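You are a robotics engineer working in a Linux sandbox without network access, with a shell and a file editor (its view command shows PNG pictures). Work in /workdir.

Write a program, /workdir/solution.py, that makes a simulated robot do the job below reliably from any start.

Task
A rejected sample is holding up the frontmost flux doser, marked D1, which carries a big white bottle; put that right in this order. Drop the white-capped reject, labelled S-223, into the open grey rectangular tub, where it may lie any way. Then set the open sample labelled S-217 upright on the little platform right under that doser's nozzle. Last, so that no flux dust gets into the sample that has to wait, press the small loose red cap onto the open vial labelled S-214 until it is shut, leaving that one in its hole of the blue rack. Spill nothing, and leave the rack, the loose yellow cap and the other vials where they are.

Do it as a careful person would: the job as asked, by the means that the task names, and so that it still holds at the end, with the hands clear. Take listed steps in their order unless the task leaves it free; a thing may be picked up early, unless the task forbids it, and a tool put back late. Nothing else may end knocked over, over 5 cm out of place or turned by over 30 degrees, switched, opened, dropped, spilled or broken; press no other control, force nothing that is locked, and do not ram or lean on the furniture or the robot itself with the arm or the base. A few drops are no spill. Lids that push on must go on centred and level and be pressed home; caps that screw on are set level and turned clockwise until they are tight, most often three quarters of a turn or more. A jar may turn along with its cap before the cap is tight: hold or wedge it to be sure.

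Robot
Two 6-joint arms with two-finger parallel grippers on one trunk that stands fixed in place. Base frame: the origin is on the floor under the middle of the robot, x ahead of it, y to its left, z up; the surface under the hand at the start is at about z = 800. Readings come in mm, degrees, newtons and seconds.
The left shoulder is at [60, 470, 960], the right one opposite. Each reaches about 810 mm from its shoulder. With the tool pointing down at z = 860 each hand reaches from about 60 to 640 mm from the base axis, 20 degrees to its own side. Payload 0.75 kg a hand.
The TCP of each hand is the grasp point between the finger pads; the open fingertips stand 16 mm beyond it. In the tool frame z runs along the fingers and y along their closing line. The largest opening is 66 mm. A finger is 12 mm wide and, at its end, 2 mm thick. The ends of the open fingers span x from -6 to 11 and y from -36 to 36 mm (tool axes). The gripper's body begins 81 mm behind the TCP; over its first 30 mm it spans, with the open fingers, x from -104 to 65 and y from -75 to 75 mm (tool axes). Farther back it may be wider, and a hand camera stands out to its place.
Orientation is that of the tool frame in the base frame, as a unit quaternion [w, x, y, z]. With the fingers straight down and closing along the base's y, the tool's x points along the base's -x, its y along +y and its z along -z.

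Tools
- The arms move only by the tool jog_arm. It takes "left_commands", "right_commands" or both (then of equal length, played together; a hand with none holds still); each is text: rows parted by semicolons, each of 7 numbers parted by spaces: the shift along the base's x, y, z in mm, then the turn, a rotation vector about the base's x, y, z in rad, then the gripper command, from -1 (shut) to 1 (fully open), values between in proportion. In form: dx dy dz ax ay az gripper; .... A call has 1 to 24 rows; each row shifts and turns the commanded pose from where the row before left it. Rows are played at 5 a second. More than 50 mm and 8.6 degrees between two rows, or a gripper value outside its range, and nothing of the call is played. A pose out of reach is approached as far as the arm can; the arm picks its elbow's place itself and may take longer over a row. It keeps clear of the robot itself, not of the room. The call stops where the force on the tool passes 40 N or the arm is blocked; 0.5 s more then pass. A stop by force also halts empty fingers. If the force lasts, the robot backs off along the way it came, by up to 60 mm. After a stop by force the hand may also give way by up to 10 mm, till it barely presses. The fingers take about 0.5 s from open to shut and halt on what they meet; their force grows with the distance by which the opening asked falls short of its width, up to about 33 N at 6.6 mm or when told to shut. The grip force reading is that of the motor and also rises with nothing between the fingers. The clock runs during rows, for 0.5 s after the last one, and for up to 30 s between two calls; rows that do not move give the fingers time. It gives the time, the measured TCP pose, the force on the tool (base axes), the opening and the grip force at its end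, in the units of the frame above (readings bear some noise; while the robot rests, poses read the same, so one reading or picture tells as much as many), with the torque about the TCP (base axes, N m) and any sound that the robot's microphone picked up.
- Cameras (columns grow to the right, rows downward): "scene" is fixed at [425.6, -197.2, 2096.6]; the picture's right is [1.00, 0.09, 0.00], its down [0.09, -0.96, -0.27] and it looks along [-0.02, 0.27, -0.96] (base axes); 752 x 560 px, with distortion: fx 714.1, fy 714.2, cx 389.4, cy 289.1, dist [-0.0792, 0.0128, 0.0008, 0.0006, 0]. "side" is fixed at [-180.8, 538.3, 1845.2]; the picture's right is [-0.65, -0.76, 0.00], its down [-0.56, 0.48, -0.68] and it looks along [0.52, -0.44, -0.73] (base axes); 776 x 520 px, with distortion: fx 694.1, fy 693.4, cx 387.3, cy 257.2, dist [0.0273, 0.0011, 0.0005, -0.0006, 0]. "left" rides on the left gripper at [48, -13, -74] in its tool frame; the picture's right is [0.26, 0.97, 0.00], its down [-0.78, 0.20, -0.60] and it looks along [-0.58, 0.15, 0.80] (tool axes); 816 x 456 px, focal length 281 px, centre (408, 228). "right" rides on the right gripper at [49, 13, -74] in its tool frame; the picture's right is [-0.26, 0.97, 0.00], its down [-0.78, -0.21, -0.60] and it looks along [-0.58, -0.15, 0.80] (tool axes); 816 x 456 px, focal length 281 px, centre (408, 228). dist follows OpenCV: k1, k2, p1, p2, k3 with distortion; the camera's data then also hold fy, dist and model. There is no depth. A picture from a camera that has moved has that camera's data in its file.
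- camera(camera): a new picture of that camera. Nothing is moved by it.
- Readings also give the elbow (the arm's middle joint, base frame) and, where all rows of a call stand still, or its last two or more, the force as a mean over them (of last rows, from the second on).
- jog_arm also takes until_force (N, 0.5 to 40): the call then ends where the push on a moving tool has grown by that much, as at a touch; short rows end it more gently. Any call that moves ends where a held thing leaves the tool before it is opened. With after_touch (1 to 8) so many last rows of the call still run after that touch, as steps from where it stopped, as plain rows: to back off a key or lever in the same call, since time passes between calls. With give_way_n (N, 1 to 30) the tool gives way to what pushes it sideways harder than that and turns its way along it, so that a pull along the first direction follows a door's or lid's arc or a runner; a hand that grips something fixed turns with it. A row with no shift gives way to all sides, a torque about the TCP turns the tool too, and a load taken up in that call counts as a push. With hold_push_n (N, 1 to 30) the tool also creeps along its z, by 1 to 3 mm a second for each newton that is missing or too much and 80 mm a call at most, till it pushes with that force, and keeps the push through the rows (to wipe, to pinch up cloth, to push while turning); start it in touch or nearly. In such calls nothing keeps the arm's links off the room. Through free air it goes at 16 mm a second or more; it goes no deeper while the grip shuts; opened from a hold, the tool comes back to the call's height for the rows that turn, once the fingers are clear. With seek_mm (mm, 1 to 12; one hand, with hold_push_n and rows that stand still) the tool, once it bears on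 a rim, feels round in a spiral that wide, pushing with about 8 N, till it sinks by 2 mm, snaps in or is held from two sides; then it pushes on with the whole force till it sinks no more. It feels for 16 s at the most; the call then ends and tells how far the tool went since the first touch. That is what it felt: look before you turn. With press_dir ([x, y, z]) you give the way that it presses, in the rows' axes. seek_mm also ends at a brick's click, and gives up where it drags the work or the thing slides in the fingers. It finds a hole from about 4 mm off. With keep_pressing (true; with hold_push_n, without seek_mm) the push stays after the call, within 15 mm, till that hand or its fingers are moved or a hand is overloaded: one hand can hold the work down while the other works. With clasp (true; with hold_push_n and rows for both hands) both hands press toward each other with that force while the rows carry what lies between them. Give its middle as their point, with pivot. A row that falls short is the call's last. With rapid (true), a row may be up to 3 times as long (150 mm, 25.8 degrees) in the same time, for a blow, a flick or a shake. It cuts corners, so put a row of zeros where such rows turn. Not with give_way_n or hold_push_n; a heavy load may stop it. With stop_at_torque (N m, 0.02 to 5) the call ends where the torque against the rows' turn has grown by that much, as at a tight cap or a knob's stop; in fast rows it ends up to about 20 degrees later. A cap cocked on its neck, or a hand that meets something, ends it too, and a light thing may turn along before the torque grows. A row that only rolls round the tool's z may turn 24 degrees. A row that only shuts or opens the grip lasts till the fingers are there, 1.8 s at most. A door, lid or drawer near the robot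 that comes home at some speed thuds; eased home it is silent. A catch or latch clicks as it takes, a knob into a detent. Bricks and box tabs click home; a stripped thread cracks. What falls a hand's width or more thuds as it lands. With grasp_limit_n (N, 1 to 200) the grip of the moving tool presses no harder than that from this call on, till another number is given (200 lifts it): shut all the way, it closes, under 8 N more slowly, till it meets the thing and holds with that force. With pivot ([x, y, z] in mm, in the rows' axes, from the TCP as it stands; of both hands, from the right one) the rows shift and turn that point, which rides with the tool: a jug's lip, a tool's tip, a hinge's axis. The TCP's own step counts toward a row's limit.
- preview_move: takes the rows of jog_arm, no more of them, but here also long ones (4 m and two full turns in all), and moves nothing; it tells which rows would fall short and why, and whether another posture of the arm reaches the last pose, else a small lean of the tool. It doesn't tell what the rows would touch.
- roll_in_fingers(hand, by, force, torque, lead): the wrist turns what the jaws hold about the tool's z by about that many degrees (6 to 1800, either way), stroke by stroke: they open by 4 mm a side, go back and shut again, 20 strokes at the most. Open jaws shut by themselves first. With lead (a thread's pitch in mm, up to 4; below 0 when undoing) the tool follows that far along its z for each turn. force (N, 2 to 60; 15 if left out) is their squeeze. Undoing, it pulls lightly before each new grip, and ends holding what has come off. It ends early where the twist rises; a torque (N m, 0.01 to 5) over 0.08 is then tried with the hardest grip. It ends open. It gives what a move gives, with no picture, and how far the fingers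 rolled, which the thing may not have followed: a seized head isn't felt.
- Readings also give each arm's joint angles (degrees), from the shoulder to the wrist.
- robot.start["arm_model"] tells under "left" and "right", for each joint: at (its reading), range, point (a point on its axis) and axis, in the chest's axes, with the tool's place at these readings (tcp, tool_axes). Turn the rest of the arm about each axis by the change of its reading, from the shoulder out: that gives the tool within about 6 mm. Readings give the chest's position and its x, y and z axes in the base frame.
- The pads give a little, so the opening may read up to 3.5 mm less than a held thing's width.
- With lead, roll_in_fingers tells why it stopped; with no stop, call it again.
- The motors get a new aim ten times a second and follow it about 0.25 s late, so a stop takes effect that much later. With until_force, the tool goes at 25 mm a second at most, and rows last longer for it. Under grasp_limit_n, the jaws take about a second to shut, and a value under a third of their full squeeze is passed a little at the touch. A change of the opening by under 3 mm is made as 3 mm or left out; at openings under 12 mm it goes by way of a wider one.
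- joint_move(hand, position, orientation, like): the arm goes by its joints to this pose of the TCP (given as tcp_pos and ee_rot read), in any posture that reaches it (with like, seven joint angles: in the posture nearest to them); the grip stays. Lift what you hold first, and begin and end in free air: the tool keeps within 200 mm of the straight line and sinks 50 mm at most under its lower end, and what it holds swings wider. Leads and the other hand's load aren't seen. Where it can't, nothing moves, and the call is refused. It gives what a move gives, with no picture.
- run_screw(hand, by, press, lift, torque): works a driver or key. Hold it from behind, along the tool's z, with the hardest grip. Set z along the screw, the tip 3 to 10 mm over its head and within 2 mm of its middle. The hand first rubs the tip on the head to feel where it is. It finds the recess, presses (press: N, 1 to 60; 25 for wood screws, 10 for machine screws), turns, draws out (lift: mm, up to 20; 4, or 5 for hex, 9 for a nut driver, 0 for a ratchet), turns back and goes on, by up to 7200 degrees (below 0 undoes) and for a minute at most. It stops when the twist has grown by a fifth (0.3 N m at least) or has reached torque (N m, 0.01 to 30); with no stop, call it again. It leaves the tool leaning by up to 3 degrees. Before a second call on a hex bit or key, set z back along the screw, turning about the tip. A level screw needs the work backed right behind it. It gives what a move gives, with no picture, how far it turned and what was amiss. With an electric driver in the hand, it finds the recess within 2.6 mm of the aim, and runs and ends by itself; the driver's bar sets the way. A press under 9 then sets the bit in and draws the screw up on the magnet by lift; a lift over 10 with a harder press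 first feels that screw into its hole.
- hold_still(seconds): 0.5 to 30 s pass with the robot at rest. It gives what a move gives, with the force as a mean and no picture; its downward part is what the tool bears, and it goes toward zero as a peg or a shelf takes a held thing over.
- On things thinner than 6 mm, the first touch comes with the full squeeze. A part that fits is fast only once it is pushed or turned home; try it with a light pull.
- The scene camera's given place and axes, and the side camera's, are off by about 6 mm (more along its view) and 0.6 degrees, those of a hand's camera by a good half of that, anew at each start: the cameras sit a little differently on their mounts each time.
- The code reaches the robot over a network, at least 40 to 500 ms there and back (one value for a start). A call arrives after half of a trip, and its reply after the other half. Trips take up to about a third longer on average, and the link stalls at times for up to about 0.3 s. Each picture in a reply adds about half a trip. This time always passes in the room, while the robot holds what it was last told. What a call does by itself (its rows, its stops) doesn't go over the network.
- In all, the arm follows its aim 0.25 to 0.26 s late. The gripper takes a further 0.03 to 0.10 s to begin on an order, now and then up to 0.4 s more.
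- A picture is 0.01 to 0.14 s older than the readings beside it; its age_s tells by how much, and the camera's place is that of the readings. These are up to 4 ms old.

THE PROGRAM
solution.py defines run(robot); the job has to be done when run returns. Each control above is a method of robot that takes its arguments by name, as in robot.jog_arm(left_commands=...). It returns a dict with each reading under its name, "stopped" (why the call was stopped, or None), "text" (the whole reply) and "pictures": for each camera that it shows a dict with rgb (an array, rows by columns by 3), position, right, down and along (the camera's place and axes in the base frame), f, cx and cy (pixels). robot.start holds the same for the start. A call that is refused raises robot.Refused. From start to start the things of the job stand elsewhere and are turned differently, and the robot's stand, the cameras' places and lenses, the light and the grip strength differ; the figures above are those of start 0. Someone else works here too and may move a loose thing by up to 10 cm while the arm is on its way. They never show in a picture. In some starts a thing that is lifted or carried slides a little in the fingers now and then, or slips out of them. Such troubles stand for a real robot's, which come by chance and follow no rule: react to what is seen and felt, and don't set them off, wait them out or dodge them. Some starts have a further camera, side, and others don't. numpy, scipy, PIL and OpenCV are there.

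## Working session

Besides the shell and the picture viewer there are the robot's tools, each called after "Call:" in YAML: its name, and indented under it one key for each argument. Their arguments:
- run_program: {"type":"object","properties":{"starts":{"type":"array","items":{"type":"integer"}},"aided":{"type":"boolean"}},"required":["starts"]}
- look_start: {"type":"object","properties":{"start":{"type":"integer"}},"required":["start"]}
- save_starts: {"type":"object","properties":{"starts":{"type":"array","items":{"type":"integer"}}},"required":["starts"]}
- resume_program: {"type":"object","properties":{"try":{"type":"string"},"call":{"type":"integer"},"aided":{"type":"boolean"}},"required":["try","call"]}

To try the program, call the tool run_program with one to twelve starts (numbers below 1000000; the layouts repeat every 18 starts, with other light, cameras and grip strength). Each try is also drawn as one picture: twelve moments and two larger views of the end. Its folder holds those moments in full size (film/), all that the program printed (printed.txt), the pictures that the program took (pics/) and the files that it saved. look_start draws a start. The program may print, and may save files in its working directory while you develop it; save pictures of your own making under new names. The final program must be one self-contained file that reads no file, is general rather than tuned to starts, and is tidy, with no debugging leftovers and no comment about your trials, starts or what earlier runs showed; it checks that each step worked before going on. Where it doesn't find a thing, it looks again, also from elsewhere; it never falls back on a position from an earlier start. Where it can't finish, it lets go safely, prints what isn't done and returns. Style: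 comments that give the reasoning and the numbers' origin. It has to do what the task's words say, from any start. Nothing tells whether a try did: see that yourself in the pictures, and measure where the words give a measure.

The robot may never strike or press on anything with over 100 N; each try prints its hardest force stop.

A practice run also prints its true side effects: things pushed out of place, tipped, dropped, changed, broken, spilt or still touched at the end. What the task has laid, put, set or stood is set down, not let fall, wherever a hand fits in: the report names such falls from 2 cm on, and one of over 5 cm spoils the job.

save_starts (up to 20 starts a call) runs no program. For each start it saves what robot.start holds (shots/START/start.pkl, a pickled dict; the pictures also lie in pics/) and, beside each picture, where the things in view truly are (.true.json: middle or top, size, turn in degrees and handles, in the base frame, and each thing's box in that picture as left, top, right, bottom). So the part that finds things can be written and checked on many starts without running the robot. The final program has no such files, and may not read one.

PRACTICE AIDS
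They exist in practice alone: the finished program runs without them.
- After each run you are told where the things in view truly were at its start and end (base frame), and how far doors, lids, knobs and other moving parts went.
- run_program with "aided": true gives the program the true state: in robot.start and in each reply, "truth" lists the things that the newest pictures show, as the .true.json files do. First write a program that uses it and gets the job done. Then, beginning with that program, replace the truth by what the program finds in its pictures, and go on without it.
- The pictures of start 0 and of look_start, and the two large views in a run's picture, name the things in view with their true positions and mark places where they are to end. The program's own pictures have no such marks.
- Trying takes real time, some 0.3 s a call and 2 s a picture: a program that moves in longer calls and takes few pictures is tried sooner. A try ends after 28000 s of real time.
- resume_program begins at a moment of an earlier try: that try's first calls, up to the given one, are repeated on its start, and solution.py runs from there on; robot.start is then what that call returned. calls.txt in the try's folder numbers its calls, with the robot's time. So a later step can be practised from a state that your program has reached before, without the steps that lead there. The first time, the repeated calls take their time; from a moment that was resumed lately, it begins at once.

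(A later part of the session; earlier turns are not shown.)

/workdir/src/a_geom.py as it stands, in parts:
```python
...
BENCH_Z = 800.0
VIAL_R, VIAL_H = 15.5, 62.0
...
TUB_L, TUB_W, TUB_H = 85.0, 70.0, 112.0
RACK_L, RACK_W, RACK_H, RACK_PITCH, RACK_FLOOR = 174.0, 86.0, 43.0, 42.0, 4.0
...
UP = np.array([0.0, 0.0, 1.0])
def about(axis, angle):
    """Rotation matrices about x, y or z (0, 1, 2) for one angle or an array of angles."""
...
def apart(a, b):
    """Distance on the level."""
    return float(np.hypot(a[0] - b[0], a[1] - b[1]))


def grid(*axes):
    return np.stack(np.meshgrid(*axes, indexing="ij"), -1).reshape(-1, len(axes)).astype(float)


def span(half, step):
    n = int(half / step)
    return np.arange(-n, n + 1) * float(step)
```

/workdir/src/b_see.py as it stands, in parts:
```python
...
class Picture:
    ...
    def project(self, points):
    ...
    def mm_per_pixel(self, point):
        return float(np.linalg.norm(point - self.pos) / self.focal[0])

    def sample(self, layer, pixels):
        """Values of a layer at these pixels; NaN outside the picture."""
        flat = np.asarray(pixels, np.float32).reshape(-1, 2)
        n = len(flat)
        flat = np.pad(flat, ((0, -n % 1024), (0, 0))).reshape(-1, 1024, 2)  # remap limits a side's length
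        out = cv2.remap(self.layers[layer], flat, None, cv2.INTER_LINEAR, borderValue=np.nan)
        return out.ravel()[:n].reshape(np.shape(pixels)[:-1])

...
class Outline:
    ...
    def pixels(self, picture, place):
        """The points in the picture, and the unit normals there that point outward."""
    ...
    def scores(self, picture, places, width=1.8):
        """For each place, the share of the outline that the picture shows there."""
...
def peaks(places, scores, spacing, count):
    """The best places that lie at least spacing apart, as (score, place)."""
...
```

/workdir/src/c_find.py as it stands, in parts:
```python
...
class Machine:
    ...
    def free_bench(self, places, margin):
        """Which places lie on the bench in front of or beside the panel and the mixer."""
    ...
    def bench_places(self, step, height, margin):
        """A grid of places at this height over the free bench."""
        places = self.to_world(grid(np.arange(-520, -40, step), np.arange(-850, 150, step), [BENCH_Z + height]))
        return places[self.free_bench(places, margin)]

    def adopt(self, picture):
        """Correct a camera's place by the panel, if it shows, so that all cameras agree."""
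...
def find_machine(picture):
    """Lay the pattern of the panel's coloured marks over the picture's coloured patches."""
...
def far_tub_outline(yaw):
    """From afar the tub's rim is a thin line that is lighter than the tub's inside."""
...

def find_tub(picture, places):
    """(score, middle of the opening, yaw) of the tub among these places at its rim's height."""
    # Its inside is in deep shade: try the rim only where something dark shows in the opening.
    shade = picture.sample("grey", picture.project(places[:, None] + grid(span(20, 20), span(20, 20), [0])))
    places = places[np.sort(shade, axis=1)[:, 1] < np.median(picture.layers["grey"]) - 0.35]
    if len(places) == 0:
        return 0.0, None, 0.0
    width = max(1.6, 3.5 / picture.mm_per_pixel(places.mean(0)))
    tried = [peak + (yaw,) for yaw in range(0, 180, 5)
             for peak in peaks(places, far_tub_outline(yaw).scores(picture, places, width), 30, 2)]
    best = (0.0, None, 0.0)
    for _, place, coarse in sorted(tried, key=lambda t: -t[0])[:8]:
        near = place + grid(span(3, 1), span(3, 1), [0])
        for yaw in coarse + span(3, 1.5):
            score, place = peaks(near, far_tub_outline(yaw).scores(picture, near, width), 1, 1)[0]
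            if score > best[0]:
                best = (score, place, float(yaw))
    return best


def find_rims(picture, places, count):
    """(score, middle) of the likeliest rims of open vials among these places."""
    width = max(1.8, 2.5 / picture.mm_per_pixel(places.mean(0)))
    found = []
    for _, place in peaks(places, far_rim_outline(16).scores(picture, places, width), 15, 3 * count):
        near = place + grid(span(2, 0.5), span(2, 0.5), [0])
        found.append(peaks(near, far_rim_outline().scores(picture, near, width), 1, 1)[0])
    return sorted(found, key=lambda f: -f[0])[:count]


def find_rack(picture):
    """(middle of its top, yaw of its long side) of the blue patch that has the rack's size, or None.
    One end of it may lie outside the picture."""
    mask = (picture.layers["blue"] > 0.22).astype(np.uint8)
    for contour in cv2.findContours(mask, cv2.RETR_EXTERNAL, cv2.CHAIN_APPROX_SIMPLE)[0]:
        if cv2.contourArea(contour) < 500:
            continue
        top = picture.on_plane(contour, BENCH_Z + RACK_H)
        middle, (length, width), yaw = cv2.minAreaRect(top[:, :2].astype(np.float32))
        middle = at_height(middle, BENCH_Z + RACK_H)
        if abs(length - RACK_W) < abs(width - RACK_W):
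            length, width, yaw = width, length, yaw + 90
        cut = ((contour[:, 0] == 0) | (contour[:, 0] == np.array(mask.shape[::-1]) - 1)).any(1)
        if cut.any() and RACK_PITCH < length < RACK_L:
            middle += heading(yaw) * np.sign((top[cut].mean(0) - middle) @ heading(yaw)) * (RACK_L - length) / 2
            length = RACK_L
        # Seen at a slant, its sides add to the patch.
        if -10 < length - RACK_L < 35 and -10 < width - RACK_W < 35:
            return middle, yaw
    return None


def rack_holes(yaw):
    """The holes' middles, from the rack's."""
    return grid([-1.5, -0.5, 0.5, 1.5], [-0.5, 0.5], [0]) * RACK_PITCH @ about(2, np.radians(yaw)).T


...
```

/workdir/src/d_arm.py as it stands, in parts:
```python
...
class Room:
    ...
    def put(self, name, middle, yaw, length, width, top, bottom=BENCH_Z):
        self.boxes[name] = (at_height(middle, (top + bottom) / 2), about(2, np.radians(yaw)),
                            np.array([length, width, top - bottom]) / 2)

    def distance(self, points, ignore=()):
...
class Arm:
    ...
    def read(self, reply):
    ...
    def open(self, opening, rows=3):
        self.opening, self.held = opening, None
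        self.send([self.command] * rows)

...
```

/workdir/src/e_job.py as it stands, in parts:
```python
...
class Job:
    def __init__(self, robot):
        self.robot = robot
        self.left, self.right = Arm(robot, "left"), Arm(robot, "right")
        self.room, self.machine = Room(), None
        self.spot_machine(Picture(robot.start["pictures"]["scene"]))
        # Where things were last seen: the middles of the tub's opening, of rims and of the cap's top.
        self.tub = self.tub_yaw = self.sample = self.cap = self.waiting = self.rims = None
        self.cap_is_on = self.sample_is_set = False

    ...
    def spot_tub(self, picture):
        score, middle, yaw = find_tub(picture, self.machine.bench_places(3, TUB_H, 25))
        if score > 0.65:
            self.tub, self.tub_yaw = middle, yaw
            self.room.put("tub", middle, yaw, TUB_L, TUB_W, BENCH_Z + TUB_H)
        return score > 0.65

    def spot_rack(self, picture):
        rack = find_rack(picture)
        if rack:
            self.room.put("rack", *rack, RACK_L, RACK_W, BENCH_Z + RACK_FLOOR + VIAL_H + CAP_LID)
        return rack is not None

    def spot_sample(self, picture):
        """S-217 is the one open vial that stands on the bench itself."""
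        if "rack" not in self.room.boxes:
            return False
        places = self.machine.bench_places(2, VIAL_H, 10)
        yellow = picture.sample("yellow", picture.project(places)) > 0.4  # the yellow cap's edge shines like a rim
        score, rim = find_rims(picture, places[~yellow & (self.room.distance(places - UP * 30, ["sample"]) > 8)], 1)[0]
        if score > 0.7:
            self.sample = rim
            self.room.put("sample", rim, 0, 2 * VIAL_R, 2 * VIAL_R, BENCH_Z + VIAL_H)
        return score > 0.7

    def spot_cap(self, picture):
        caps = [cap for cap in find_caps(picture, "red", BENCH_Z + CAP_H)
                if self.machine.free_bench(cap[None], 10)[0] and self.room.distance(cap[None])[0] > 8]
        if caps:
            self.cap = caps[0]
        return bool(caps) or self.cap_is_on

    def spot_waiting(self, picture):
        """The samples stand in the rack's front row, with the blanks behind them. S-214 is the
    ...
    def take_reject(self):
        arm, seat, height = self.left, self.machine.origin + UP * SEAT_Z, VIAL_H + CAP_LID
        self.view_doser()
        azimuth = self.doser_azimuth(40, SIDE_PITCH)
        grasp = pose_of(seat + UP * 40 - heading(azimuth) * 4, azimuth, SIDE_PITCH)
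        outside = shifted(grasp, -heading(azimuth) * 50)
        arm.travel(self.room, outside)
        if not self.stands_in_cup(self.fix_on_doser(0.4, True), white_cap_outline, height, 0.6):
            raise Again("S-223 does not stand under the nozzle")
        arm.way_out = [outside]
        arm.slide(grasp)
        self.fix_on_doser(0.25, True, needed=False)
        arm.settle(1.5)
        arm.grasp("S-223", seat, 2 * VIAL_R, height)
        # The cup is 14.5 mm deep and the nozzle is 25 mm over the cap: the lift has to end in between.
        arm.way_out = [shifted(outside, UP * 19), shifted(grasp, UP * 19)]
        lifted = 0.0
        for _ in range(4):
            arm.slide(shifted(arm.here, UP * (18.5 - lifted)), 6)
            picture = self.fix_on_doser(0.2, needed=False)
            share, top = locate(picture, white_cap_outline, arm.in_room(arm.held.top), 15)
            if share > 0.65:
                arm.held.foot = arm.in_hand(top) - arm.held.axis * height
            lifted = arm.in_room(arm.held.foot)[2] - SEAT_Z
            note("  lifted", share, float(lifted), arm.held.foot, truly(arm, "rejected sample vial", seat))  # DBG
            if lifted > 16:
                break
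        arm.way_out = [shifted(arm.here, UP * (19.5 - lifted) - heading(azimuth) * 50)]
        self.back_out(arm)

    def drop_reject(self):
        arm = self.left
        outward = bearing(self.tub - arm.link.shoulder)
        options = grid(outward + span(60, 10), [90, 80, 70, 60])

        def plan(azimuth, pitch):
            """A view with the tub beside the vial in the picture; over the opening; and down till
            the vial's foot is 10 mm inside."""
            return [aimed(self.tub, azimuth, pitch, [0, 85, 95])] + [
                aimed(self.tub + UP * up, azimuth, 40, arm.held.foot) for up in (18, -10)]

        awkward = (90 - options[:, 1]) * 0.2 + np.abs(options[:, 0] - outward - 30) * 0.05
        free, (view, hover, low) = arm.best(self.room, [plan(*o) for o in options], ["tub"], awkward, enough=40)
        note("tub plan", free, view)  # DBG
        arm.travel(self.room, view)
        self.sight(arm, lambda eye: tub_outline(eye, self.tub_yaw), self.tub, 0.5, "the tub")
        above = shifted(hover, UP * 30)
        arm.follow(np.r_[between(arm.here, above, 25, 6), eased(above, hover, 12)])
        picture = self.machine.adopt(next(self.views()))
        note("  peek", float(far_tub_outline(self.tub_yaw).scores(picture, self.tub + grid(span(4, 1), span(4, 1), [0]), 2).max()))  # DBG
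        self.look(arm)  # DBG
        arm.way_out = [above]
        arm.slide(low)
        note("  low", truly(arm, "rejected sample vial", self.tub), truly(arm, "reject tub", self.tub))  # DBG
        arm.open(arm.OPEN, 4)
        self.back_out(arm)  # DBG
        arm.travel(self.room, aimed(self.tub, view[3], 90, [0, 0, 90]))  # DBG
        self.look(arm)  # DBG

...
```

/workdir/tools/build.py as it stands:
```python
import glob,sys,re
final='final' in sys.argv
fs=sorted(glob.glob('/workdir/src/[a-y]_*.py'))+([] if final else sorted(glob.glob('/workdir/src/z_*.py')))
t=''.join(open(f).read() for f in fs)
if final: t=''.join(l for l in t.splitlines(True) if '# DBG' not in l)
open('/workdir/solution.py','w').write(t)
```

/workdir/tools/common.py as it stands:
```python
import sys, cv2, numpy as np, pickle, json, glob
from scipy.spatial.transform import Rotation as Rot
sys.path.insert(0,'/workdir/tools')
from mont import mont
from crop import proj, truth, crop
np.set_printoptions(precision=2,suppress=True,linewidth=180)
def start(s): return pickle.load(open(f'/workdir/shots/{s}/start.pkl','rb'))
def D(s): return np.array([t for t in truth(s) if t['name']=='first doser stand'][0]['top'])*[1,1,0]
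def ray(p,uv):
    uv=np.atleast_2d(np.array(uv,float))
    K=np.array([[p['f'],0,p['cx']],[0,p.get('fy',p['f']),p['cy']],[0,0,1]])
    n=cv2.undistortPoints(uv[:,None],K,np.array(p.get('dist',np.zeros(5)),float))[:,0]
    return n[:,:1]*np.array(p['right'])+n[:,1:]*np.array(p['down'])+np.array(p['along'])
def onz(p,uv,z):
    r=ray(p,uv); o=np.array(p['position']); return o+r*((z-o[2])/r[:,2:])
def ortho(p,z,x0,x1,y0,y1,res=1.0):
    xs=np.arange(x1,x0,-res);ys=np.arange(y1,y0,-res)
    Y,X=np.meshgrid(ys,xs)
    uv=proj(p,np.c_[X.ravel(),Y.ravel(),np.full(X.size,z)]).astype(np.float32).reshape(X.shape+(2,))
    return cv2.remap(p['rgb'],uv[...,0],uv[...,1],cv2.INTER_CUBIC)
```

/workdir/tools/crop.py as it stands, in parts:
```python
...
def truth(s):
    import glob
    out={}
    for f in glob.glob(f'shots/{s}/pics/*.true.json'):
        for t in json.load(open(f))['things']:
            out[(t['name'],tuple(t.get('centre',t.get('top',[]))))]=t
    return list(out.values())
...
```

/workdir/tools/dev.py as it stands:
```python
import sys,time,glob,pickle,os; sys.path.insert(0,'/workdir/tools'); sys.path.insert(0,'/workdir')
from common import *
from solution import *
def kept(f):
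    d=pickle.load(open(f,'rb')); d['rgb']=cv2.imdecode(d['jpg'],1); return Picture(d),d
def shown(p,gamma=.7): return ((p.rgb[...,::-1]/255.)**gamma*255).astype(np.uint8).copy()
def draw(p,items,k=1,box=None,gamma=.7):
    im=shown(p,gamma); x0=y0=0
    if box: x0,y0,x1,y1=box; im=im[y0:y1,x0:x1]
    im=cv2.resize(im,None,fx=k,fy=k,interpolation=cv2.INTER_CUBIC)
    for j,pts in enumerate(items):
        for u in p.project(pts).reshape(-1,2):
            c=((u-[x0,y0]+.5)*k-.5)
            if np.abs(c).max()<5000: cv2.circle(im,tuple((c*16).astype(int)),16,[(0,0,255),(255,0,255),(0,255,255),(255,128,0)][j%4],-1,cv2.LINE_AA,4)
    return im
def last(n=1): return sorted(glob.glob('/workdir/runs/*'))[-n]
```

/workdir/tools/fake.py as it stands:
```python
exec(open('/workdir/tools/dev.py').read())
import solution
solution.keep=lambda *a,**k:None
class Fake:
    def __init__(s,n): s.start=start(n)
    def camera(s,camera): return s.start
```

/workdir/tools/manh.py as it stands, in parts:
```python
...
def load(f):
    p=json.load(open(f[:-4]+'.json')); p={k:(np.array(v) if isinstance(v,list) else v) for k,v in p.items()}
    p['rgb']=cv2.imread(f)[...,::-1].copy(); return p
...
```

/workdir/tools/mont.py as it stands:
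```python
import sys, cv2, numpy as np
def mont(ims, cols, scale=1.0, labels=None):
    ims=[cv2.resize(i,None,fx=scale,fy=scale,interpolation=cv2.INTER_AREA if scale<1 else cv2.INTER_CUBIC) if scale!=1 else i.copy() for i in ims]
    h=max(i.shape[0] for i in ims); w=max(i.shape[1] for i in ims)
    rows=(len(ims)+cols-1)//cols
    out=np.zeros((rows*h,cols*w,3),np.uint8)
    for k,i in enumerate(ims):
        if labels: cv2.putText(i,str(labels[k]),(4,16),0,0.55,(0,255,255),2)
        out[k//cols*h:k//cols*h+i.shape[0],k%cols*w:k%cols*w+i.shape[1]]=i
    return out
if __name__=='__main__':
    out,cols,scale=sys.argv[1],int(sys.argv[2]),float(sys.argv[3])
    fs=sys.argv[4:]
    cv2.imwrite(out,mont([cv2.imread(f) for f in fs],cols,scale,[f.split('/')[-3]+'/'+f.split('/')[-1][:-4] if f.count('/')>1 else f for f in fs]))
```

```bash
cd /workdir && sed -i 's/precision=2,suppress/precision=1,suppress/' tools/common.py; cat > tools/evalscene.py <<'E'
exec(open('/workdir/tools/fake.py').read())
solution.note=lambda *a:None
ns=sorted(int(os.path.basename(d)) for d in glob.glob('/workdir/shots/*'))
def cam(n,c): return Picture(start(n)['pictures'][c])
def tr(n,name): return [np.array(t['centre']) for t in truth(n) if t['name']==name]
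E
cat > /tmp/t.py <<'E'
exec(open('/workdir/tools/evalscene.py').read())
R={'scene':[], 'side':[]}
for n in ns:
    st=start(n); m=find_machine(Picture(st['pictures']['scene']))
    if m is None: print(n,'NO MACHINE'); continue
    off=m.origin-D(n)
    T=tr(n,'reject tub')[0]
    for c in R:
        if c not in st['pictures']: continue
        p=m.adopt(Picture(st['pictures'][c]))
        pl=m.bench_places(3,TUB_H,25)
        near=np.linalg.norm(pl[:,:2]-T[:2],axis=1)<30
        a=find_tub(p,pl[near]); b=find_tub(p,pl[~near])
        j=Job(Fake(n)); j.tub=a[1]; 
        if a[1] is not None: j.room.put('tub',a[1],a[2],TUB_L,TUB_W,BENCH_Z+TUB_H)
        rk=j.spot_rack(p); w=j.spot_waiting(p); cp=j.spot_cap(p)
        S=min([s for s in tr(n,'sample vial') if s[2]<833],key=lambda s:s[2])
        pl=m.bench_places(2,VIAL_H,10); near=np.linalg.norm(pl[:,:2]-S[:2],axis=1)<25
        free=j.room.distance(pl-UP*30)>8; yellow=p.sample('yellow',p.project(pl))>0.4
        s1=find_rims(p,pl[near],1)[0][0]; s0=find_rims(p,pl[~near&free&~yellow],1)[0][0]; s2=find_rims(p,pl[near&free&~yellow],1)[0][0]
        R[c].append((n,n%18,a[0],b[0],s1,s2,s0,rk,w,cp))
pickle.dump(R,open('/tmp/R.pkl','wb'))
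for c in R:
    A=np.array(R[c],float); print(c,len(A))
    f=lambda col,k:' '.join('%d(%d):%.2f'%(A[i,0],A[i,1],A[i,col]) for i in np.argsort(k*A[:,col])[:7])
    print(' tub true',f(2,1)); print(' tub false',f(3,-1)); print(' rim true',f(4,1)); print(' rim true filt',f(5,1)); print(' rim false',f(6,-1))
    for k,nm in ((7,'rack'),(8,'wait'),(9,'cap')): print(' ',nm,'missed',[(int(a[0]),int(a[1])) for a in A if not a[k]][:20])
E
cd /tmp/w; time python3 /tmp/t.py
```

```text
Traceback (most recent call last):
  File "/tmp/t.py", line 6, in <module>
    off=m.origin-D(n)
                 ~^^^
  File "/workdir/tools/common.py", line 8, in D
    def D(s): return np.array([t for t in truth(s) if t['name']=='first doser stand'][0]['top'])*[1,1,0]
                              ~~~~~~~~~~~~~~~~~~~~~~~~~~~~~~~~~~~~~~~~~~~~~~~~~~~~~~~^^^
IndexError: list index out of range

real	0m1.268s
user	0m1.145s
sys	0m0.158s
```

```bash
cd /tmp/w; sed -i '/off=m.origin/d' /tmp/t.py; sed -i "s/T=tr(n,'reject tub')\[0\]/T=[t for k in ns if k%18==n%18 for t in tr(k,'reject tub')][0]; S=[s for k in ns if k%18==n%18 for s in tr(k,'sample vial') if s[2]<833][0]/; /S=min(/d" /tmp/t.py; time python3 /tmp/t.py
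```

```text
Traceback (most recent call last):
  File "/tmp/t.py", line 6, in <module>
    T=[t for k in ns if k%18==n%18 for t in tr(k,'reject tub')][0]; S=[s for k in ns if k%18==n%18 for s in tr(k,'sample vial') if s[2]<833][0]
      ~~~~~~~~~~~~~~~~~~~~~~~~~~~~~~~~~~~~~~~~~~~~~~~~~~~~~~~~~^^^
IndexError: list index out of range

real	0m0.852s
user	0m0.883s
sys	0m0.129s
```

```bash
cd /workdir; cat tools/crop.py | head -20; python3 - <<'E'
import json,glob
for n in (0,1,3,11,101,2000):
    for f in sorted(glob.glob(f'shots/{n}/pics/*.true.json')):
        d=json.load(open(f)); d=d if isinstance(d,list) else d.get('things',d)
        print(n,f.split('_')[-1],len(d),[t['name'] for t in d if 'tub' in t['name'] or t['name']=='sample vial'])
E
```

```text
import sys, cv2, numpy as np, pickle, json
sys.path.insert(0,'tools')
from mont import mont
def proj(p,P):
    P=np.atleast_2d(np.array(P,float))-np.array(p['position'])
    x=P@np.array(p['right']);y=P@np.array(p['down']);z=P@np.array(p['along'])
    x=x/z;y=y/z
    if 'dist' in p:
        k1,k2,p1,p2,k3=p['dist'];r2=x*x+y*y;d=1+k1*r2+k2*r2**2+k3*r2**3
        x,y=x*d+2*p1*x*y+p2*(r2+2*x*x),y*d+p1*(r2+2*y*y)+2*p2*x*y
    return np.c_[p['f']*x+p['cx'],p.get('fy',p['f'])*y+p['cy']]
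def truth(s):
    import glob
    out={}
    for f in glob.glob(f'shots/{s}/pics/*.true.json'):
        for t in json.load(open(f))['things']:
            out[(t['name'],tuple(t.get('centre',t.get('top',[]))))]=t
    return list(out.values())
def crop(im,c,r):
    im=cv2.copyMakeBorder(im,400,400,400,400,0)
0 left.true.json 15 ['reject tub', 'sample vial', 'sample vial']
0 right.true.json 15 ['reject tub', 'sample vial', 'sample vial']
0 scene.true.json 15 ['reject tub', 'sample vial', 'sample vial']
0 side.true.json 15 ['reject tub', 'sample vial', 'sample vial']
1 left.true.json 11 ['reject tub', 'sample vial', 'sample vial']
1 right.true.json 11 ['reject tub', 'sample vial', 'sample vial']
1 scene.true.json 11 ['reject tub', 'sample vial', 'sample vial']
1 side.true.json 11 ['reject tub', 'sample vial', 'sample vial']
3 left.true.json 16 ['reject tub', 'sample vial', 'sample vial']
3 right.true.json 16 ['reject tub', 'sample vial', 'sample vial']
3 scene.true.json 16 ['reject tub', 'sample vial', 'sample vial']
3 side.true.json 16 ['reject tub', 'sample vial', 'sample vial']
11 left.true.json 16 ['reject tub', 'sample vial', 'sample vial']
11 right.true.json 16 ['reject tub', 'sample vial', 'sample vial']
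11 scene.true.json 16 ['reject tub', 'sample vial', 'sample vial']
11 side.true.json 16 ['reject tub', 'sample vial', 'sample vial']
101 left.true.json 16 ['reject tub', 'sample vial', 'sample vial']
101 right.true.json 16 ['reject tub', 'sample vial', 'sample vial']
101 scene.true.json 16 ['reject tub', 'sample vial', 'sample vial']
101 side.true.json 16 ['reject tub', 'sample vial', 'sample vial']
2000 left.true.json 13 ['reject tub', 'sample vial', 'sample vial']
2000 right.true.json 13 ['reject tub', 'sample vial', 'sample vial']
2000 scene.true.json 13 ['reject tub', 'sample vial', 'sample vial']
2000 side.true.json 13 ['reject tub', 'sample vial', 'sample vial']
```

```bash
cd /workdir; sed -i "s#f'shots/{s}#f'/workdir/shots/{s}#" tools/crop.py; cd /tmp/w;  time python3 /tmp/t.py
```

```text
Still running in the background as job /tmp/bash_jobs.1000/c94969fbfba5 (pid 6853).
```

```bash
cat /tmp/bash_jobs.1000/c94969fbfba5/stdout /tmp/bash_jobs.1000/c94969fbfba5/stderr
```

```text
scene 118
 tub true 1048(4):0.52 1012(4):0.55 2002(4):0.59 2009(11):0.61 101(11):0.61 1030(4):0.65 29(11):0.70
 tub false 3033(9):0.60 2018(2):0.60 55(1):0.59 3027(3):0.59 2010(12):0.58 3(3):0.58 46(10):0.58
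 rim true 37(1):0.70 2017(1):0.70 26(8):0.85 3025(1):0.88 8(8):0.91 1048(4):0.91 2008(10):0.92
 rim true filt 37(1):0.70 2017(1):0.70 26(8):0.85 3025(1):0.88 8(8):0.91 1048(4):0.91 2008(10):0.92
 rim false 3(3):1.00 17(17):1.00 31(13):1.00 32(14):1.00 36(0):1.00 49(13):1.00 3030(6):1.00
  rack missed [(17, 17), (32, 14), (49, 13), (3020, 14)]
  wait missed [(17, 17), (31, 13), (32, 14), (36, 0), (49, 13), (2015, 17), (2019, 3), (3020, 14)]
  cap missed []
side 118
 tub true 1055(11):0.37 2014(16):0.38 1001(11):0.46 2018(2):0.48 23(5):0.48 36(0):0.50 34(16):0.50
 tub false 3031(7):0.70 36(0):0.60 34(16):0.60 2(2):0.60 4(4):0.59 48(12):0.59 26(8):0.59
 rim true 2009(11):0.47 3024(0):0.50 41(5):0.52 10(10):0.53 2003(5):0.56 18(0):0.61 16(16):0.65
 rim true filt 2009(11):0.47 3024(0):0.50 41(5):0.52 10(10):0.53 2003(5):0.56 18(0):0.61 16(16):0.65
 rim false 3(3):1.00 6(6):1.00 12(12):1.00 15(15):1.00 24(6):1.00 25(7):1.00 27(9):1.00
  rack missed [(12, 12), (15, 15), (23, 5), (24, 6), (25, 7), (29, 11), (32, 14), (42, 6), (45, 9), (46, 10), (47, 11), (1001, 11), (1073, 11), (2007, 9), (2010, 12), (2014, 16), (2019, 3), (3033, 9), (3035, 11)]
  wait missed [(12, 12), (15, 15), (23, 5), (24, 6), (25, 7), (29, 11), (32, 14), (42, 6), (45, 9), (46, 10), (47, 11), (1001, 11), (1073, 11), (2007, 9), (2010, 12), (2012, 14), (2014, 16), (2019, 3), (3033, 9), (3035, 11)]
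  cap missed [(994, 4), (2013, 15)]

real	10m19.243s
user	11m6.074s
sys	0m31.310s
```

```bash
cd /tmp/w; cat > /tmp/t.py <<'E'
exec(open('/workdir/tools/evalscene.py').read())
cv2.setNumThreads(1)
L={}
for k in ns:
    for t in truth(k):
        if t['name']=='reject tub': L[k%18]=t
def shade(p,place,yaw):
    turn=about(2,np.radians(yaw)); half=np.array([TUB_L/2-3,TUB_W/2-3])
    pts=grid(np.linspace(-1,1,9)*(half[0]-4),np.linspace(-1,1,7)*(half[1]-4),[0])
    ray=pts-(p.pos-place)@turn
    slope=ray[:,:2]/-ray[:,2:]
    depth=np.minimum(((np.sign(slope)*half-pts[:,:2])/slope).min(1),TUB_H)
    return depth,p.sample('grey',p.project(pts@turn.T+place))
def cands(p,places):
    sh = p.sample("grey", p.project(places[:, None] + grid(span(20, 20), span(20, 20), [0])))
    places = places[np.sort(sh, axis=1)[:, 1] < np.median(p.layers["grey"]) - 0.35]
    width = max(1.6, 3.5 / p.mm_per_pixel(places.mean(0)))
    tried = [peak + (yaw,) for yaw in range(0, 180, 5) for peak in peaks(places, far_tub_outline(yaw).scores(p, places, width), 30, 3)]
    out=[]
    for _, place, coarse in sorted(tried, key=lambda t: -t[0])[:24]:
        near = place + grid(span(3, 1), span(3, 1), [0])
        out.append(max((peaks(near, far_tub_outline(yaw).scores(p, near, width), 1, 1)[0]+(yaw,) for yaw in coarse + span(3, 1.5)),key=lambda t:t[0]))
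    return out
R=[]
for n in ns[int(sys.argv[1])::2]:
    st=start(n); m=find_machine(Picture(st['pictures']['scene']))
    for c in ('scene','side'):
        p=m.adopt(Picture(st['pictures'][c]))
        for s,pl,yaw in cands(p,m.bench_places(3,TUB_H,25)):
            d,g=shade(p,pl,yaw)
            rim=p.sample('grey',far_tub_outline(yaw).pixels(p,pl)[0])
            R.append(dict(n=n,c=c,s=s,pl=pl,yaw=yaw,d=d,g=g,rim=rim,off=apart(pl,L[n%18]['centre']),T=L[n%18]))
pickle.dump(R,open('/tmp/C%s.pkl'%sys.argv[1],'wb'))
E
export OMP_NUM_THREADS=1 OPENBLAS_NUM_THREADS=1; time (python3 /tmp/t.py 0 & python3 /tmp/t.py 1; wait)
```

```text
real	3m40.880s
user	7m5.615s
sys	0m3.890s
```

```bash
cd /tmp/w; cat > /tmp/u.py <<'E'
import pickle,numpy as np
np.set_printoptions(precision=2,suppress=True,linewidth=200)
R=pickle.load(open('/tmp/C0.pkl','rb'))+pickle.load(open('/tmp/C1.pkl','rb'))
print(R[0]['T'])
import collections
G=collections.defaultdict(list)
for r in R:
    dy=abs((r['yaw']-r['T']['yaw']+90)%180-90) if 'yaw' in r['T'] else 0
    r['dy']=dy; r['true']=r['off']<17 and dy<8; G[r['c'],r['n']].append(r)
for c in ('scene','side'):
    T=[max([r for r in g if r['true']],key=lambda r:r['s']) for k,g in G.items() if k[0]==c and any(r['true'] for r in g)]
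    print(c,len(T),[k[1] for k,g in G.items() if k[0]==c and not any(r['true'] for r in g)])
    d=np.concatenate([r['d'] for r in T]); g=np.concatenate([r['g']-np.median(r['rim']) for r in T])
    for a in list(range(0,111,15))+[111.9]:
        k=(d>=a)&(d<min(a+15,111.9 if a<111 else 200)); 
        if k.sum(): print('  ',a,k.sum(),np.nanpercentile(g[k],[5,50,95]))
E
python3 /tmp/u.py
```

```text
{'name': 'reject tub', 'centre': [361.0, 139.0, 856.0], 'size': [85.0, 70.0, 112.0], 'yaw': 121.0, 'tilt': 0, 'foot_top_z': [800.0, 912.0], 'box': [0, 34, 100, 114]}
scene 107 [6, 12, 38, 3027, 1, 3, 55, 1046, 1055, 3030, 3036]
   0 399 [-0.66 -0.18  0.05]
   15 682 [-0.83 -0.4  -0.03]
   30 450 [-0.94 -0.56 -0.23]
   45 409 [-1.08 -0.66 -0.37]
   60 442 [-1.2  -0.74 -0.48]
   75 423 [-1.26 -0.93 -0.61]
   90 300 [-1.38 -1.08 -0.77]
   105 141 [-1.43 -1.24 -0.8 ]
   111.9 3495 [-1.38 -1.2  -0.84]
side 102 [6, 12, 36, 38, 40, 50, 3027, 1, 3, 23, 27, 55, 1046, 3020, 3030, 3036]
   0 1801 [-0.77 -0.37  0.03]
   15 1357 [-1.02 -0.59 -0.09]
   30 1151 [-1.16 -0.72 -0.27]
   45 957 [-1.25 -0.88 -0.41]
   60 593 [-1.28 -0.96 -0.53]
   75 273 [-1.35 -0.99 -0.62]
   90 157 [-1.41 -1.14 -0.72]
   105 49 [-1.51 -1.23 -0.85]
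   111.9 88 [-1.43 -1.1  -0.69]
```

```bash
cd /tmp/w; cat > /tmp/u.py <<'E'
exec(open('/workdir/tools/common.py').read())
np.set_printoptions(precision=2,suppress=True,linewidth=200)
R=pickle.load(open('/tmp/C0.pkl','rb'))+pickle.load(open('/tmp/C1.pkl','rb'))
import collections
G=collections.defaultdict(list); TT={}
for r in R:
    if r['n'] not in TT: TT[r['n']]=([t for t in truth(r['n']) if t['name']=='reject tub']+[r['T']])[0]
    T=TT[r['n']]
    r['off']=np.hypot(*(r['pl'][:2]-T['centre'][:2])); r['dy']=abs((r['yaw']-T['yaw']+90)%180-90); r['true']=r['off']<19 and r['dy']<8; G[r['c'],r['n']].append(r)
    t=np.r_[-np.sqrt(r['d']/112),np.zeros(36)]; g=np.r_[r['g'],r['rim']]
    r['ncc']=np.nan_to_num(np.corrcoef(t,g)[0,1]); r['ncc2']=np.nan_to_num(np.corrcoef(t[:63],g[:63])[0,1])
for name,f in (('ridge',lambda r:r['s']),('ncc',lambda r:r['ncc']),('ncc2',lambda r:r['ncc2']),('mix',lambda r:(r['s']+r['ncc'])/2),('mix2',lambda r:(r['s']+r['ncc2'])/2),('mix3',lambda r:(r['s']+2*r['ncc'])/3)):
  for c in ('scene','side'):
    tr=[];fa=[];wrong=[]
    for k,g in G.items():
        if k[0]!=c: continue
        b=max(g,key=f)
        if not b['true']: wrong.append((k[1],round(f(b),2),int(b['off']),int(b['dy'])))
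        else: tr.append(f(b))
        fa.append(max([f(r) for r in g if r['off']>70]+[0]))
    print(name,c,'true',np.sort(tr)[:6],'false',np.sort(fa)[::-1][:4],'wrong',wrong)
E
python3 /tmp/u.py
```

```text
ridge scene true [0.51 0.54 0.59 0.6  0.61 0.64] false [0.6  0.6  0.59 0.59] wrong [(6, 0.91, 19, 0), (12, 0.99, 19, 0), (50, 0.89, 21, 1), (3027, 1.0, 20, 1), (3, 1.0, 23, 1), (55, 1.0, 19, 1), (1046, 1.0, 21, 0), (1055, 0.83, 23, 1), (3020, 0.99, 22, 0), (3030, 1.0, 24, 1), (3036, 1.0, 19, 1)]
ridge side true [0.54 0.57 0.57 0.58 0.6  0.6 ] false [0.7  0.61 0.61 0.6 ] wrong [(6, 0.91, 25, 0), (34, 0.61, 239, 73), (36, 0.61, 318, 59), (38, 0.67, 20, 2), (50, 0.98, 23, 0), (1001, 0.47, 268, 84), (3027, 0.85, 22, 1), (3, 0.96, 26, 0), (23, 0.37, 202, 36), (27, 0.97, 21, 1), (55, 0.84, 22, 1), (1019, 0.54, 413, 86), (1046, 0.96, 23, 1), (1055, 0.45, 334, 2), (2014, 0.41, 287, 69), (2018, 0.54, 447, 32), (3020, 0.99, 25, 0), (3030, 0.99, 25, 0), (3036, 0.99, 20, 2)]
ncc scene true [0.89 0.9  0.9  0.92 0.92 0.92] false [0.77 0.77 0.76 0.7 ] wrong [(6, np.float64(0.97), 19, 0), (50, np.float64(0.96), 21, 1), (3027, np.float64(0.97), 20, 1), (1, np.float64(0.93), 19, 2), (3, np.float64(0.98), 23, 1), (55, np.float64(0.95), 20, 2), (1046, np.float64(0.95), 21, 0), (1055, np.float64(0.96), 23, 1), (3020, np.float64(0.93), 21, 3), (3030, np.float64(0.97), 24, 1), (3036, np.float64(0.95), 19, 0)]
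ncc side true [0.66 0.71 0.77 0.8  0.8  0.82] false [0.74 0.71 0.71 0.7 ] wrong [(6, np.float64(0.91), 25, 0), (36, np.float64(0.65), 386, 61), (38, np.float64(0.85), 21, 2), (50, np.float64(0.89), 23, 0), (3027, np.float64(0.96), 22, 1), (3, np.float64(0.92), 26, 4), (23, np.float64(0.54), 35, 6), (27, np.float64(0.91), 21, 1), (55, np.float64(0.85), 22, 2), (992, np.float64(0.86), 11, 89), (1028, np.float64(0.88), 13, 89), (1046, np.float64(0.9), 23, 3), (3020, np.float64(0.95), 25, 1), (3030, np.float64(0.91), 26, 1), (3036, np.float64(0.92), 20, 2)]
ncc2 scene true [0.46 0.61 0.68 0.74 0.77 0.78] false [0.81 0.79 0.75 0.72] wrong [(6, np.float64(0.94), 19, 0), (14, np.float64(0.9), 10, 88), (28, np.float64(0.88), 23, 90), (32, np.float64(0.89), 7, 88), (38, np.float64(0.86), 19, 3), (50, np.float64(0.88), 21, 1), (56, np.float64(0.89), 12, 89), (1010, np.float64(0.87), 16, 89), (2005, np.float64(0.79), 643, 39), (2015, np.float64(0.86), 15, 90), (3021, np.float64(0.87), 7, 88), (3027, np.float64(0.77), 19, 4), (1, np.float64(0.86), 19, 2), (3, np.float64(0.78), 23, 1), (17, np.float64(0.86), 21, 90), (25, np.float64(0.85), 12, 89), (55, np.float64(0.89), 20, 2), (992, np.float64(0.91), 20, 88), (1046, np.float64(0.83), 21, 3), (1055, np.float64(0.94), 23, 1), (3020, np.float64(0.88), 31, 89), (3030, np.float64(0.84), 24, 1), (3034, np.float64(0.82), 10, 88), (3036, np.float64(0.88), 19, 0), (3038, np.float64(0.81), 8, 87)]
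ncc2 side true [0.57 0.63 0.68 0.69 0.7  0.71] false [0.85 0.83 0.82 0.81] wrong [(6, np.float64(0.88), 15, 87), (10, np.float64(0.79), 8, 90), (20, np.float64(0.8), 13, 87), (22, np.float64(0.88), 1, 89), (30, np.float64(0.91), 5, 88), (36, np.float64(0.62), 396, 34), (38, np.float64(0.81), 26, 87), (46, np.float64(0.82), 12, 87), (50, np.float64(0.79), 22, 3), (994, np.float64(0.85), 94, 4), (1010, np.float64(0.92), 17, 89), (2011, np.float64(0.78), 32, 4), (2013, np.float64(0.77), 92, 89), (2015, np.float64(0.84), 17, 85), (3021, np.float64(0.83), 480, 17), (3023, np.float64(0.84), 15, 90), (3025, np.float64(0.92), 20, 2), (3027, np.float64(0.95), 22, 1), (3037, np.float64(0.88), 13, 90), (3, np.float64(0.86), 26, 4), (9, np.float64(0.89), 18, 89), (13, np.float64(0.89), 31, 81), (23, np.float64(0.53), 35, 6), (27, np.float64(0.86), 21, 1), (31, np.float64(0.88), 21, 89), (33, np.float64(0.8), 464, 76), (49, np.float64(0.86), 9, 90), (55, np.float64(0.88), 20, 5), (992, np.float64(0.85), 11, 89), (1000, np.float64(0.86), 8, 89), (1028, np.float64(0.85), 13, 89), (1037, np.float64(0.82), 210, 81), (1046, np.float64(0.85), 29, 87), (1055, np.float64(0.76), 457, 9), (2000, np.float64(0.78), 413, 29), (2004, np.float64(0.84), 7, 87), (3020, np.float64(0.89), 25, 0), (3022, np.float64(0.89), 38, 1), (3024, np.float64(0.83), 29, 1), (3030, np.float64(0.94), 16, 89), (3034, np.float64(0.93), 12, 90), (3036, np.float64(0.78), 20, 2), (3038, np.float64(0.85), 12, 89)]
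mix scene true [0.71 0.71 0.76 0.77 0.77 0.79] false [0.64 0.6  0.58 0.57] wrong [(6, np.float64(0.94), 19, 0), (12, np.float64(0.96), 19, 0), (50, np.float64(0.92), 21, 1), (3027, np.float64(0.98), 20, 1), (3, np.float64(0.99), 23, 1), (55, np.float64(0.98), 20, 2), (1046, np.float64(0.98), 21, 0), (1055, np.float64(0.9), 23, 1), (3020, np.float64(0.96), 22, 0), (3030, np.float64(0.98), 24, 1), (3036, np.float64(0.98), 19, 0)]
mix side true [0.52 0.58 0.67 0.68 0.68 0.7 ] false [0.69 0.61 0.6  0.59] wrong [(6, np.float64(0.91), 25, 0), (36, np.float64(0.59), 386, 61), (38, np.float64(0.76), 20, 2), (50, np.float64(0.93), 23, 0), (3027, np.float64(0.9), 22, 1), (3, np.float64(0.94), 26, 0), (23, np.float64(0.43), 31, 4), (27, np.float64(0.94), 21, 1), (55, np.float64(0.83), 22, 1), (1046, np.float64(0.92), 23, 1), (3020, np.float64(0.97), 25, 0), (3030, np.float64(0.95), 25, 0), (3036, np.float64(0.96), 20, 2)]
mix2 scene true [0.69 0.7  0.71 0.74 0.76 0.77] false [0.61 0.56 0.55 0.54] wrong [(6, np.float64(0.93), 19, 0), (38, np.float64(0.91), 19, 3), (50, np.float64(0.88), 21, 1), (3027, np.float64(0.86), 20, 1), (1, np.float64(0.86), 19, 2), (3, np.float64(0.89), 23, 1), (55, np.float64(0.95), 20, 2), (1046, np.float64(0.92), 21, 3), (1055, np.float64(0.88), 23, 1), (3020, np.float64(0.88), 22, 0), (3030, np.float64(0.92), 24, 1), (3036, np.float64(0.94), 19, 0)]
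mix2 side true [0.56 0.62 0.65 0.66 0.66 0.68] false [0.63 0.62 0.61 0.6 ] wrong [(6, np.float64(0.84), 25, 0), (36, np.float64(0.56), 387, 55), (38, np.float64(0.64), 26, 87), (50, np.float64(0.87), 23, 0), (3027, np.float64(0.9), 22, 1), (3, np.float64(0.89), 26, 0), (23, np.float64(0.42), 31, 4), (27, np.float64(0.92), 21, 1), (55, np.float64(0.71), 22, 1), (1046, np.float64(0.88), 23, 3), (1055, np.float64(0.57), 457, 9), (3020, np.float64(0.94), 25, 0), (3030, np.float64(0.9), 25, 0), (3036, np.float64(0.88), 20, 2)]
mix3 scene true [0.77 0.78 0.82 0.82 0.83 0.84] false [0.68 0.65 0.62 0.62] wrong [(6, np.float64(0.95), 19, 0), (50, np.float64(0.94), 21, 1), (3027, np.float64(0.98), 20, 1), (3, np.float64(0.98), 23, 1), (55, np.float64(0.97), 20, 2), (1046, np.float64(0.97), 21, 0), (1055, np.float64(0.92), 23, 1), (3020, np.float64(0.94), 22, 0), (3030, np.float64(0.98), 24, 1), (3036, np.float64(0.97), 19, 0)]
mix3 side true [0.56 0.64 0.73 0.74 0.75 0.75] false [0.68 0.64 0.63 0.63] wrong [(6, np.float64(0.91), 25, 0), (36, np.float64(0.61), 386, 61), (38, np.float64(0.79), 21, 2), (50, np.float64(0.92), 23, 0), (3027, np.float64(0.92), 22, 1), (3, np.float64(0.93), 26, 0), (23, np.float64(0.46), 31, 4), (27, np.float64(0.93), 21, 1), (55, np.float64(0.83), 22, 1), (1046, np.float64(0.91), 23, 3), (3020, np.float64(0.97), 25, 0), (3030, np.float64(0.94), 25, 0), (3036, np.float64(0.94), 20, 2)]
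```

```bash
cd /workdir && python3 - <<'E'
p='src/c_find.py'; s=open(p).read()
old=s[s.index('def find_tub('):s.index('def find_rims(')]
new='''def tub_shading(picture, middle, yaw):
    """How well the brightness in a tub's opening, were it here, follows the depth that is seen
    at each point (-1 to 1). Unlike the rim's edges, this does not depend on what is behind it."""
    turn, half = about(2, np.radians(yaw)), np.array([TUB_L, TUB_W]) / 2 - 3
    points = grid(*(np.linspace(4 - h, h - 4, 8) for h in half), [0])
    rays = points - (picture.pos - middle) @ turn
    slopes = rays[:, :2] / -rays[:, 2:]
    depth = np.minimum(((np.sign(slopes) * half - points[:, :2]) / slopes).min(1), TUB_H)
    rim = far_tub_outline(yaw).points
    grey = picture.sample("grey", picture.project(middle + np.r_[points @ turn.T, rim]))
    return float(np.nan_to_num(np.corrcoef(np.r_[-np.sqrt(depth), np.zeros(len(rim))], grey)[0, 1]))


def find_tub(picture, places):
    """(score, middle of the opening, yaw) of the tub among these places at its rim's height."""
    # Its inside is in deep shade: try the rim only where something dark shows in the opening.
    shade = picture.sample("grey", picture.project(places[:, None] + grid(span(20, 20), span(20, 20), [0])))
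    places = places[np.sort(shade, axis=1)[:, 1] < np.nanmedian(shade) - 0.3]
    if len(places) == 0:
        return 0.0, None, 0.0
    width = max(1.6, 3.5 / picture.mm_per_pixel(places.mean(0)))

    def candidates(near, yaws, count):
        return [((rim + 2 * tub_shading(picture, place, yaw)) / 3, place, float(yaw)) for yaw in yaws
                for rim, place in peaks(near, far_tub_outline(yaw).scores(picture, near, width), 30, count)]

    coarse = sorted(candidates(places, range(0, 180, 5), 4), key=lambda fit: -fit[0])[:4]
    return max((fit for _, place, yaw in coarse for fit in
                candidates(place + grid(span(3, 1), span(3, 1), [0]), yaw + span(3, 1.5), 1)), key=lambda fit: fit[0])


'''
s=s.replace(old,new); open(p,'w').write(s)
p='src/e_job.py'; s=open(p).read()
s=s.replace('''        if score > 0.65:
            self.tub, self.tub_yaw = middle, yaw
            self.room.put("tub", middle, yaw, TUB_L, TUB_W, BENCH_Z + TUB_H)
        return score > 0.65''','''        if score > 0.72:
            self.tub, self.tub_yaw = middle, yaw
            self.room.put("tub", middle, yaw, TUB_L, TUB_W, BENCH_Z + TUB_H)
        return score > 0.72''')
s=s.replace('''        if score > 0.7:
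            self.sample = rim''','''        if score > 0.6:
            self.sample = rim''').replace("        return score > 0.7\n","        return score > 0.6\n")
open(p,'w').write(s)
E
python3 tools/build.py; cat > /tmp/v.py <<'E'
exec(open('/workdir/tools/evalscene.py').read())
ims=[]
for n in (3,31,36,3030,2015,2019):
    p=cam(n,'scene'); r=find_rack(p)
    it=[r[0]+UP*23+rack_holes(r[1])] if r else []
    ims.append(cv2.resize(draw(p,it,1),(564,420)))
cv2.imwrite('view/a.png',np.vstack([np.hstack(ims[:3]),np.hstack(ims[3:])]))
E
python3 /tmp/v.py
```

```text
(no output)
```

View /workdir/view/a.png

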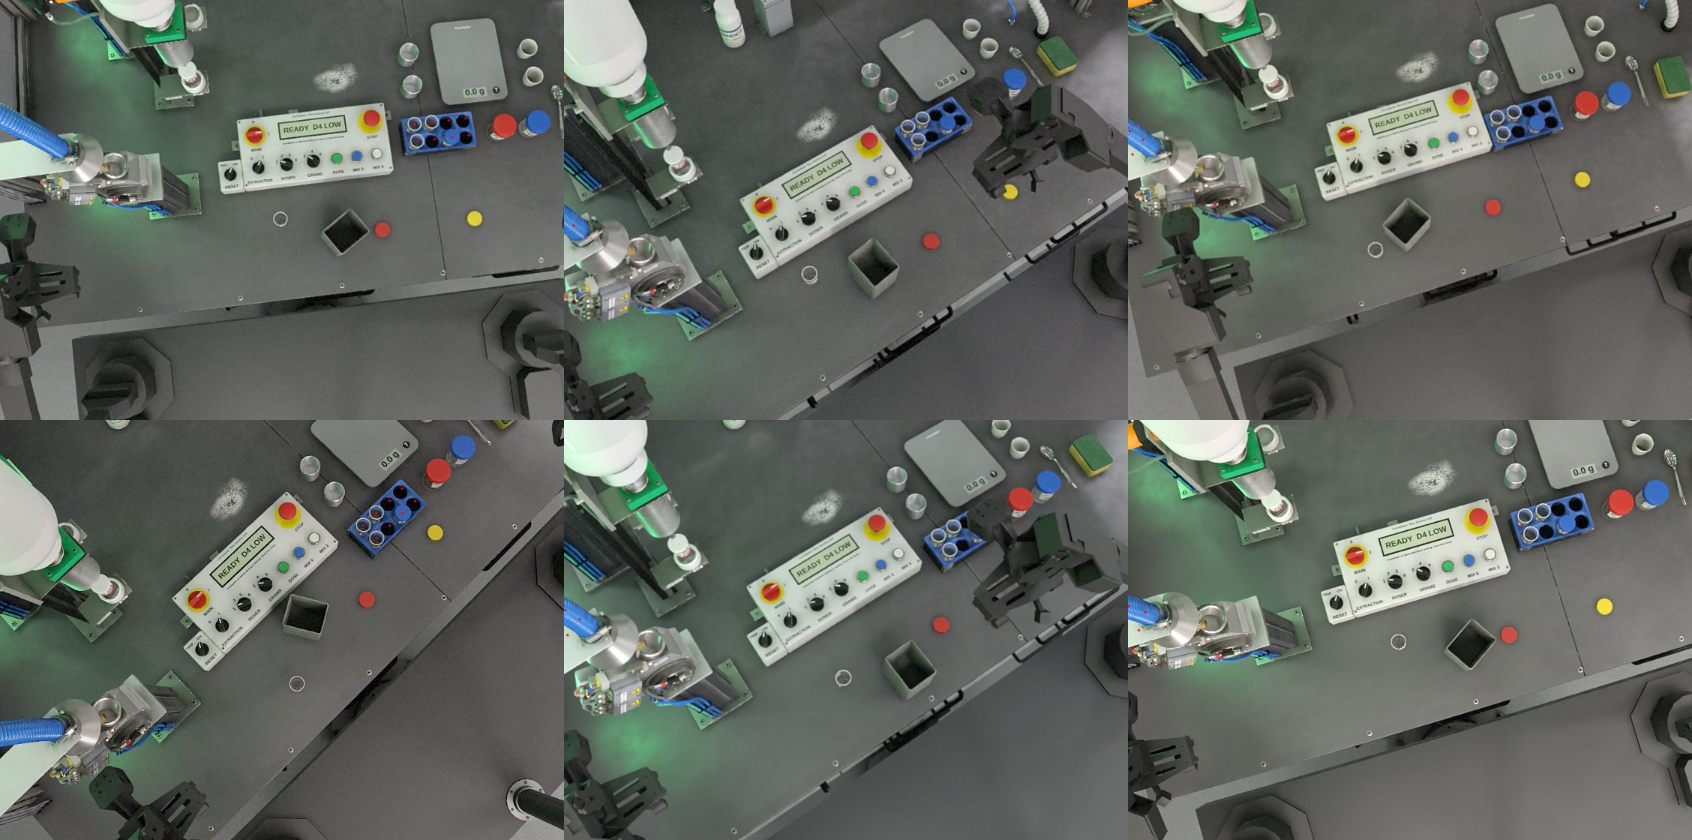

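```bash
cd /workdir && python3 - <<'E'
p='src/c_find.py'; s=open(p).read()
s=s.replace('''def find_rack(picture):
    """(middle of its top, yaw of its long side) of the blue patch that has the rack's size, or None.
    One end of it may lie outside the picture."""''','''def find_rack(picture, machine):
    """(middle of its top, yaw of its long side) of the blue patch on the bench that has the rack's
    size, or None. One end of it may lie outside the picture."""''')
s=s.replace('''-10 < width - RACK_W < 35:''','''-10 < width - RACK_W < 35 and machine.free_bench(middle[None], 20)[0]:''')
open(p,'w').write(s)
p='src/e_job.py'; s=open(p).read()
s=s.replace('find_rack(picture)','find_rack(picture, self.machine)')
open(p,'w').write(s)
E
python3 tools/build.py; cat > tools/evalall.py <<'E'
exec(open('/workdir/tools/evalscene.py').read())
cv2.setNumThreads(1)
c=sys.argv[2] if len(sys.argv)>2 else 'scene'
for n in ns[int(sys.argv[1])::2]:
    j=Job(Fake(n)); p=j.machine.adopt(cam(n,c))
    T=truth(n); g=lambda name:[np.array(t['centre']) for t in T if t['name']==name]
    sc=find_tub(p,j.machine.bench_places(3,TUB_H,25))[0]
    ok=[j.spot_tub(p),j.spot_rack(p),j.spot_waiting(p),j.spot_sample(p),j.spot_cap(p)]
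    err=[]
    for got,name,cond in ((j.tub,'reject tub',lambda t:1),(j.sample,'sample vial',lambda t:t[2]<833),(j.waiting,'sample vial',lambda t:833<t[2]<900)):
        t=[t for t in g(name) if cond(t)]
        err.append((got-t[0])[:2] if got is not None and t else np.array([np.nan]*2))
    err=np.array(err); sp=np.nanmax(np.linalg.norm(err-np.nanmedian(err,0),axis=1))
    if not all(ok) or sp>5 or sc<0.8: print(n,n%18,'%.2f'%sc,np.array(ok,int),err.ravel())
E
cd /tmp/w; export OMP_NUM_THREADS=1 OPENBLAS_NUM_THREADS=1; time (python3 /workdir/tools/evalall.py 0 & python3 /workdir/tools/evalall.py 1; wait)
```

```text
2 2 0.95 [1 1 1 1 1] [-1.8  1.8 -1.7  2.2 -7.2  4.1]
32 14 0.94 [1 0 0 0 1] [-12.3   3.3   nan   nan   nan   nan]
1048 4 0.78 [1 1 1 1 1] [-1.8  2.4 -2.2  1.8 -1.1  1.7]
2015 17 0.96 [1 0 0 0 1] [-10.2  -8.3   nan   nan   nan   nan]
17 17 0.96 [1 0 0 0 1] [10.4 -6.1  nan  nan  nan  nan]
49 13 0.97 [1 0 0 0 1] [-3.3 -0.9  nan  nan  nan  nan]
1012 4 0.77 [1 1 1 1 1] [-5.1  7.8 -2.1  7.4 -4.3  8. ]
3020 14 0.95 [1 0 0 0 1] [21.4 -5.7  nan  nan  nan  nan]
3036 12 0.96 [1 1 1 1 1] [ -6.7  17.8  -8.3  17.6 -11.   22.1]
real	4m39.781s
user	8m59.490s
sys	0m4.820s
```

```bash
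cd /workdir && cat > /tmp/v.py <<'E'
exec(open('/workdir/tools/dev.py').read())
import re
rows=[]
for n in (100,102,104,107):
    r='runs/023_start%d'%n
    fs=sorted(glob.glob(r+'/k*drop_reject.pkl'))
    m=re.search(r'tub \[(.*?)\] (\S+)',open(r+'/notes.txt').read()); tub=np.array(m[1].split(),float); yaw=float(m[2])
    p=kept(fs[1])[0]; u=p.project(tub).astype(int)
    a=draw(p,[far_tub_outline(yaw).points+tub],3,(u[0]-57,u[1]-57,u[0]+57,u[1]+57))
    p=kept(fs[2])[0]
    b=cv2.resize(draw(p,[far_tub_outline(yaw).points+tub],1),(612,342))
    rows.append(np.hstack([a,b]))
cv2.imwrite('view/a.png',np.vstack([np.hstack(rows[:2]),np.hstack(rows[2:])]))
E
python3 /tmp/v.py
```

```text
(no output)
```

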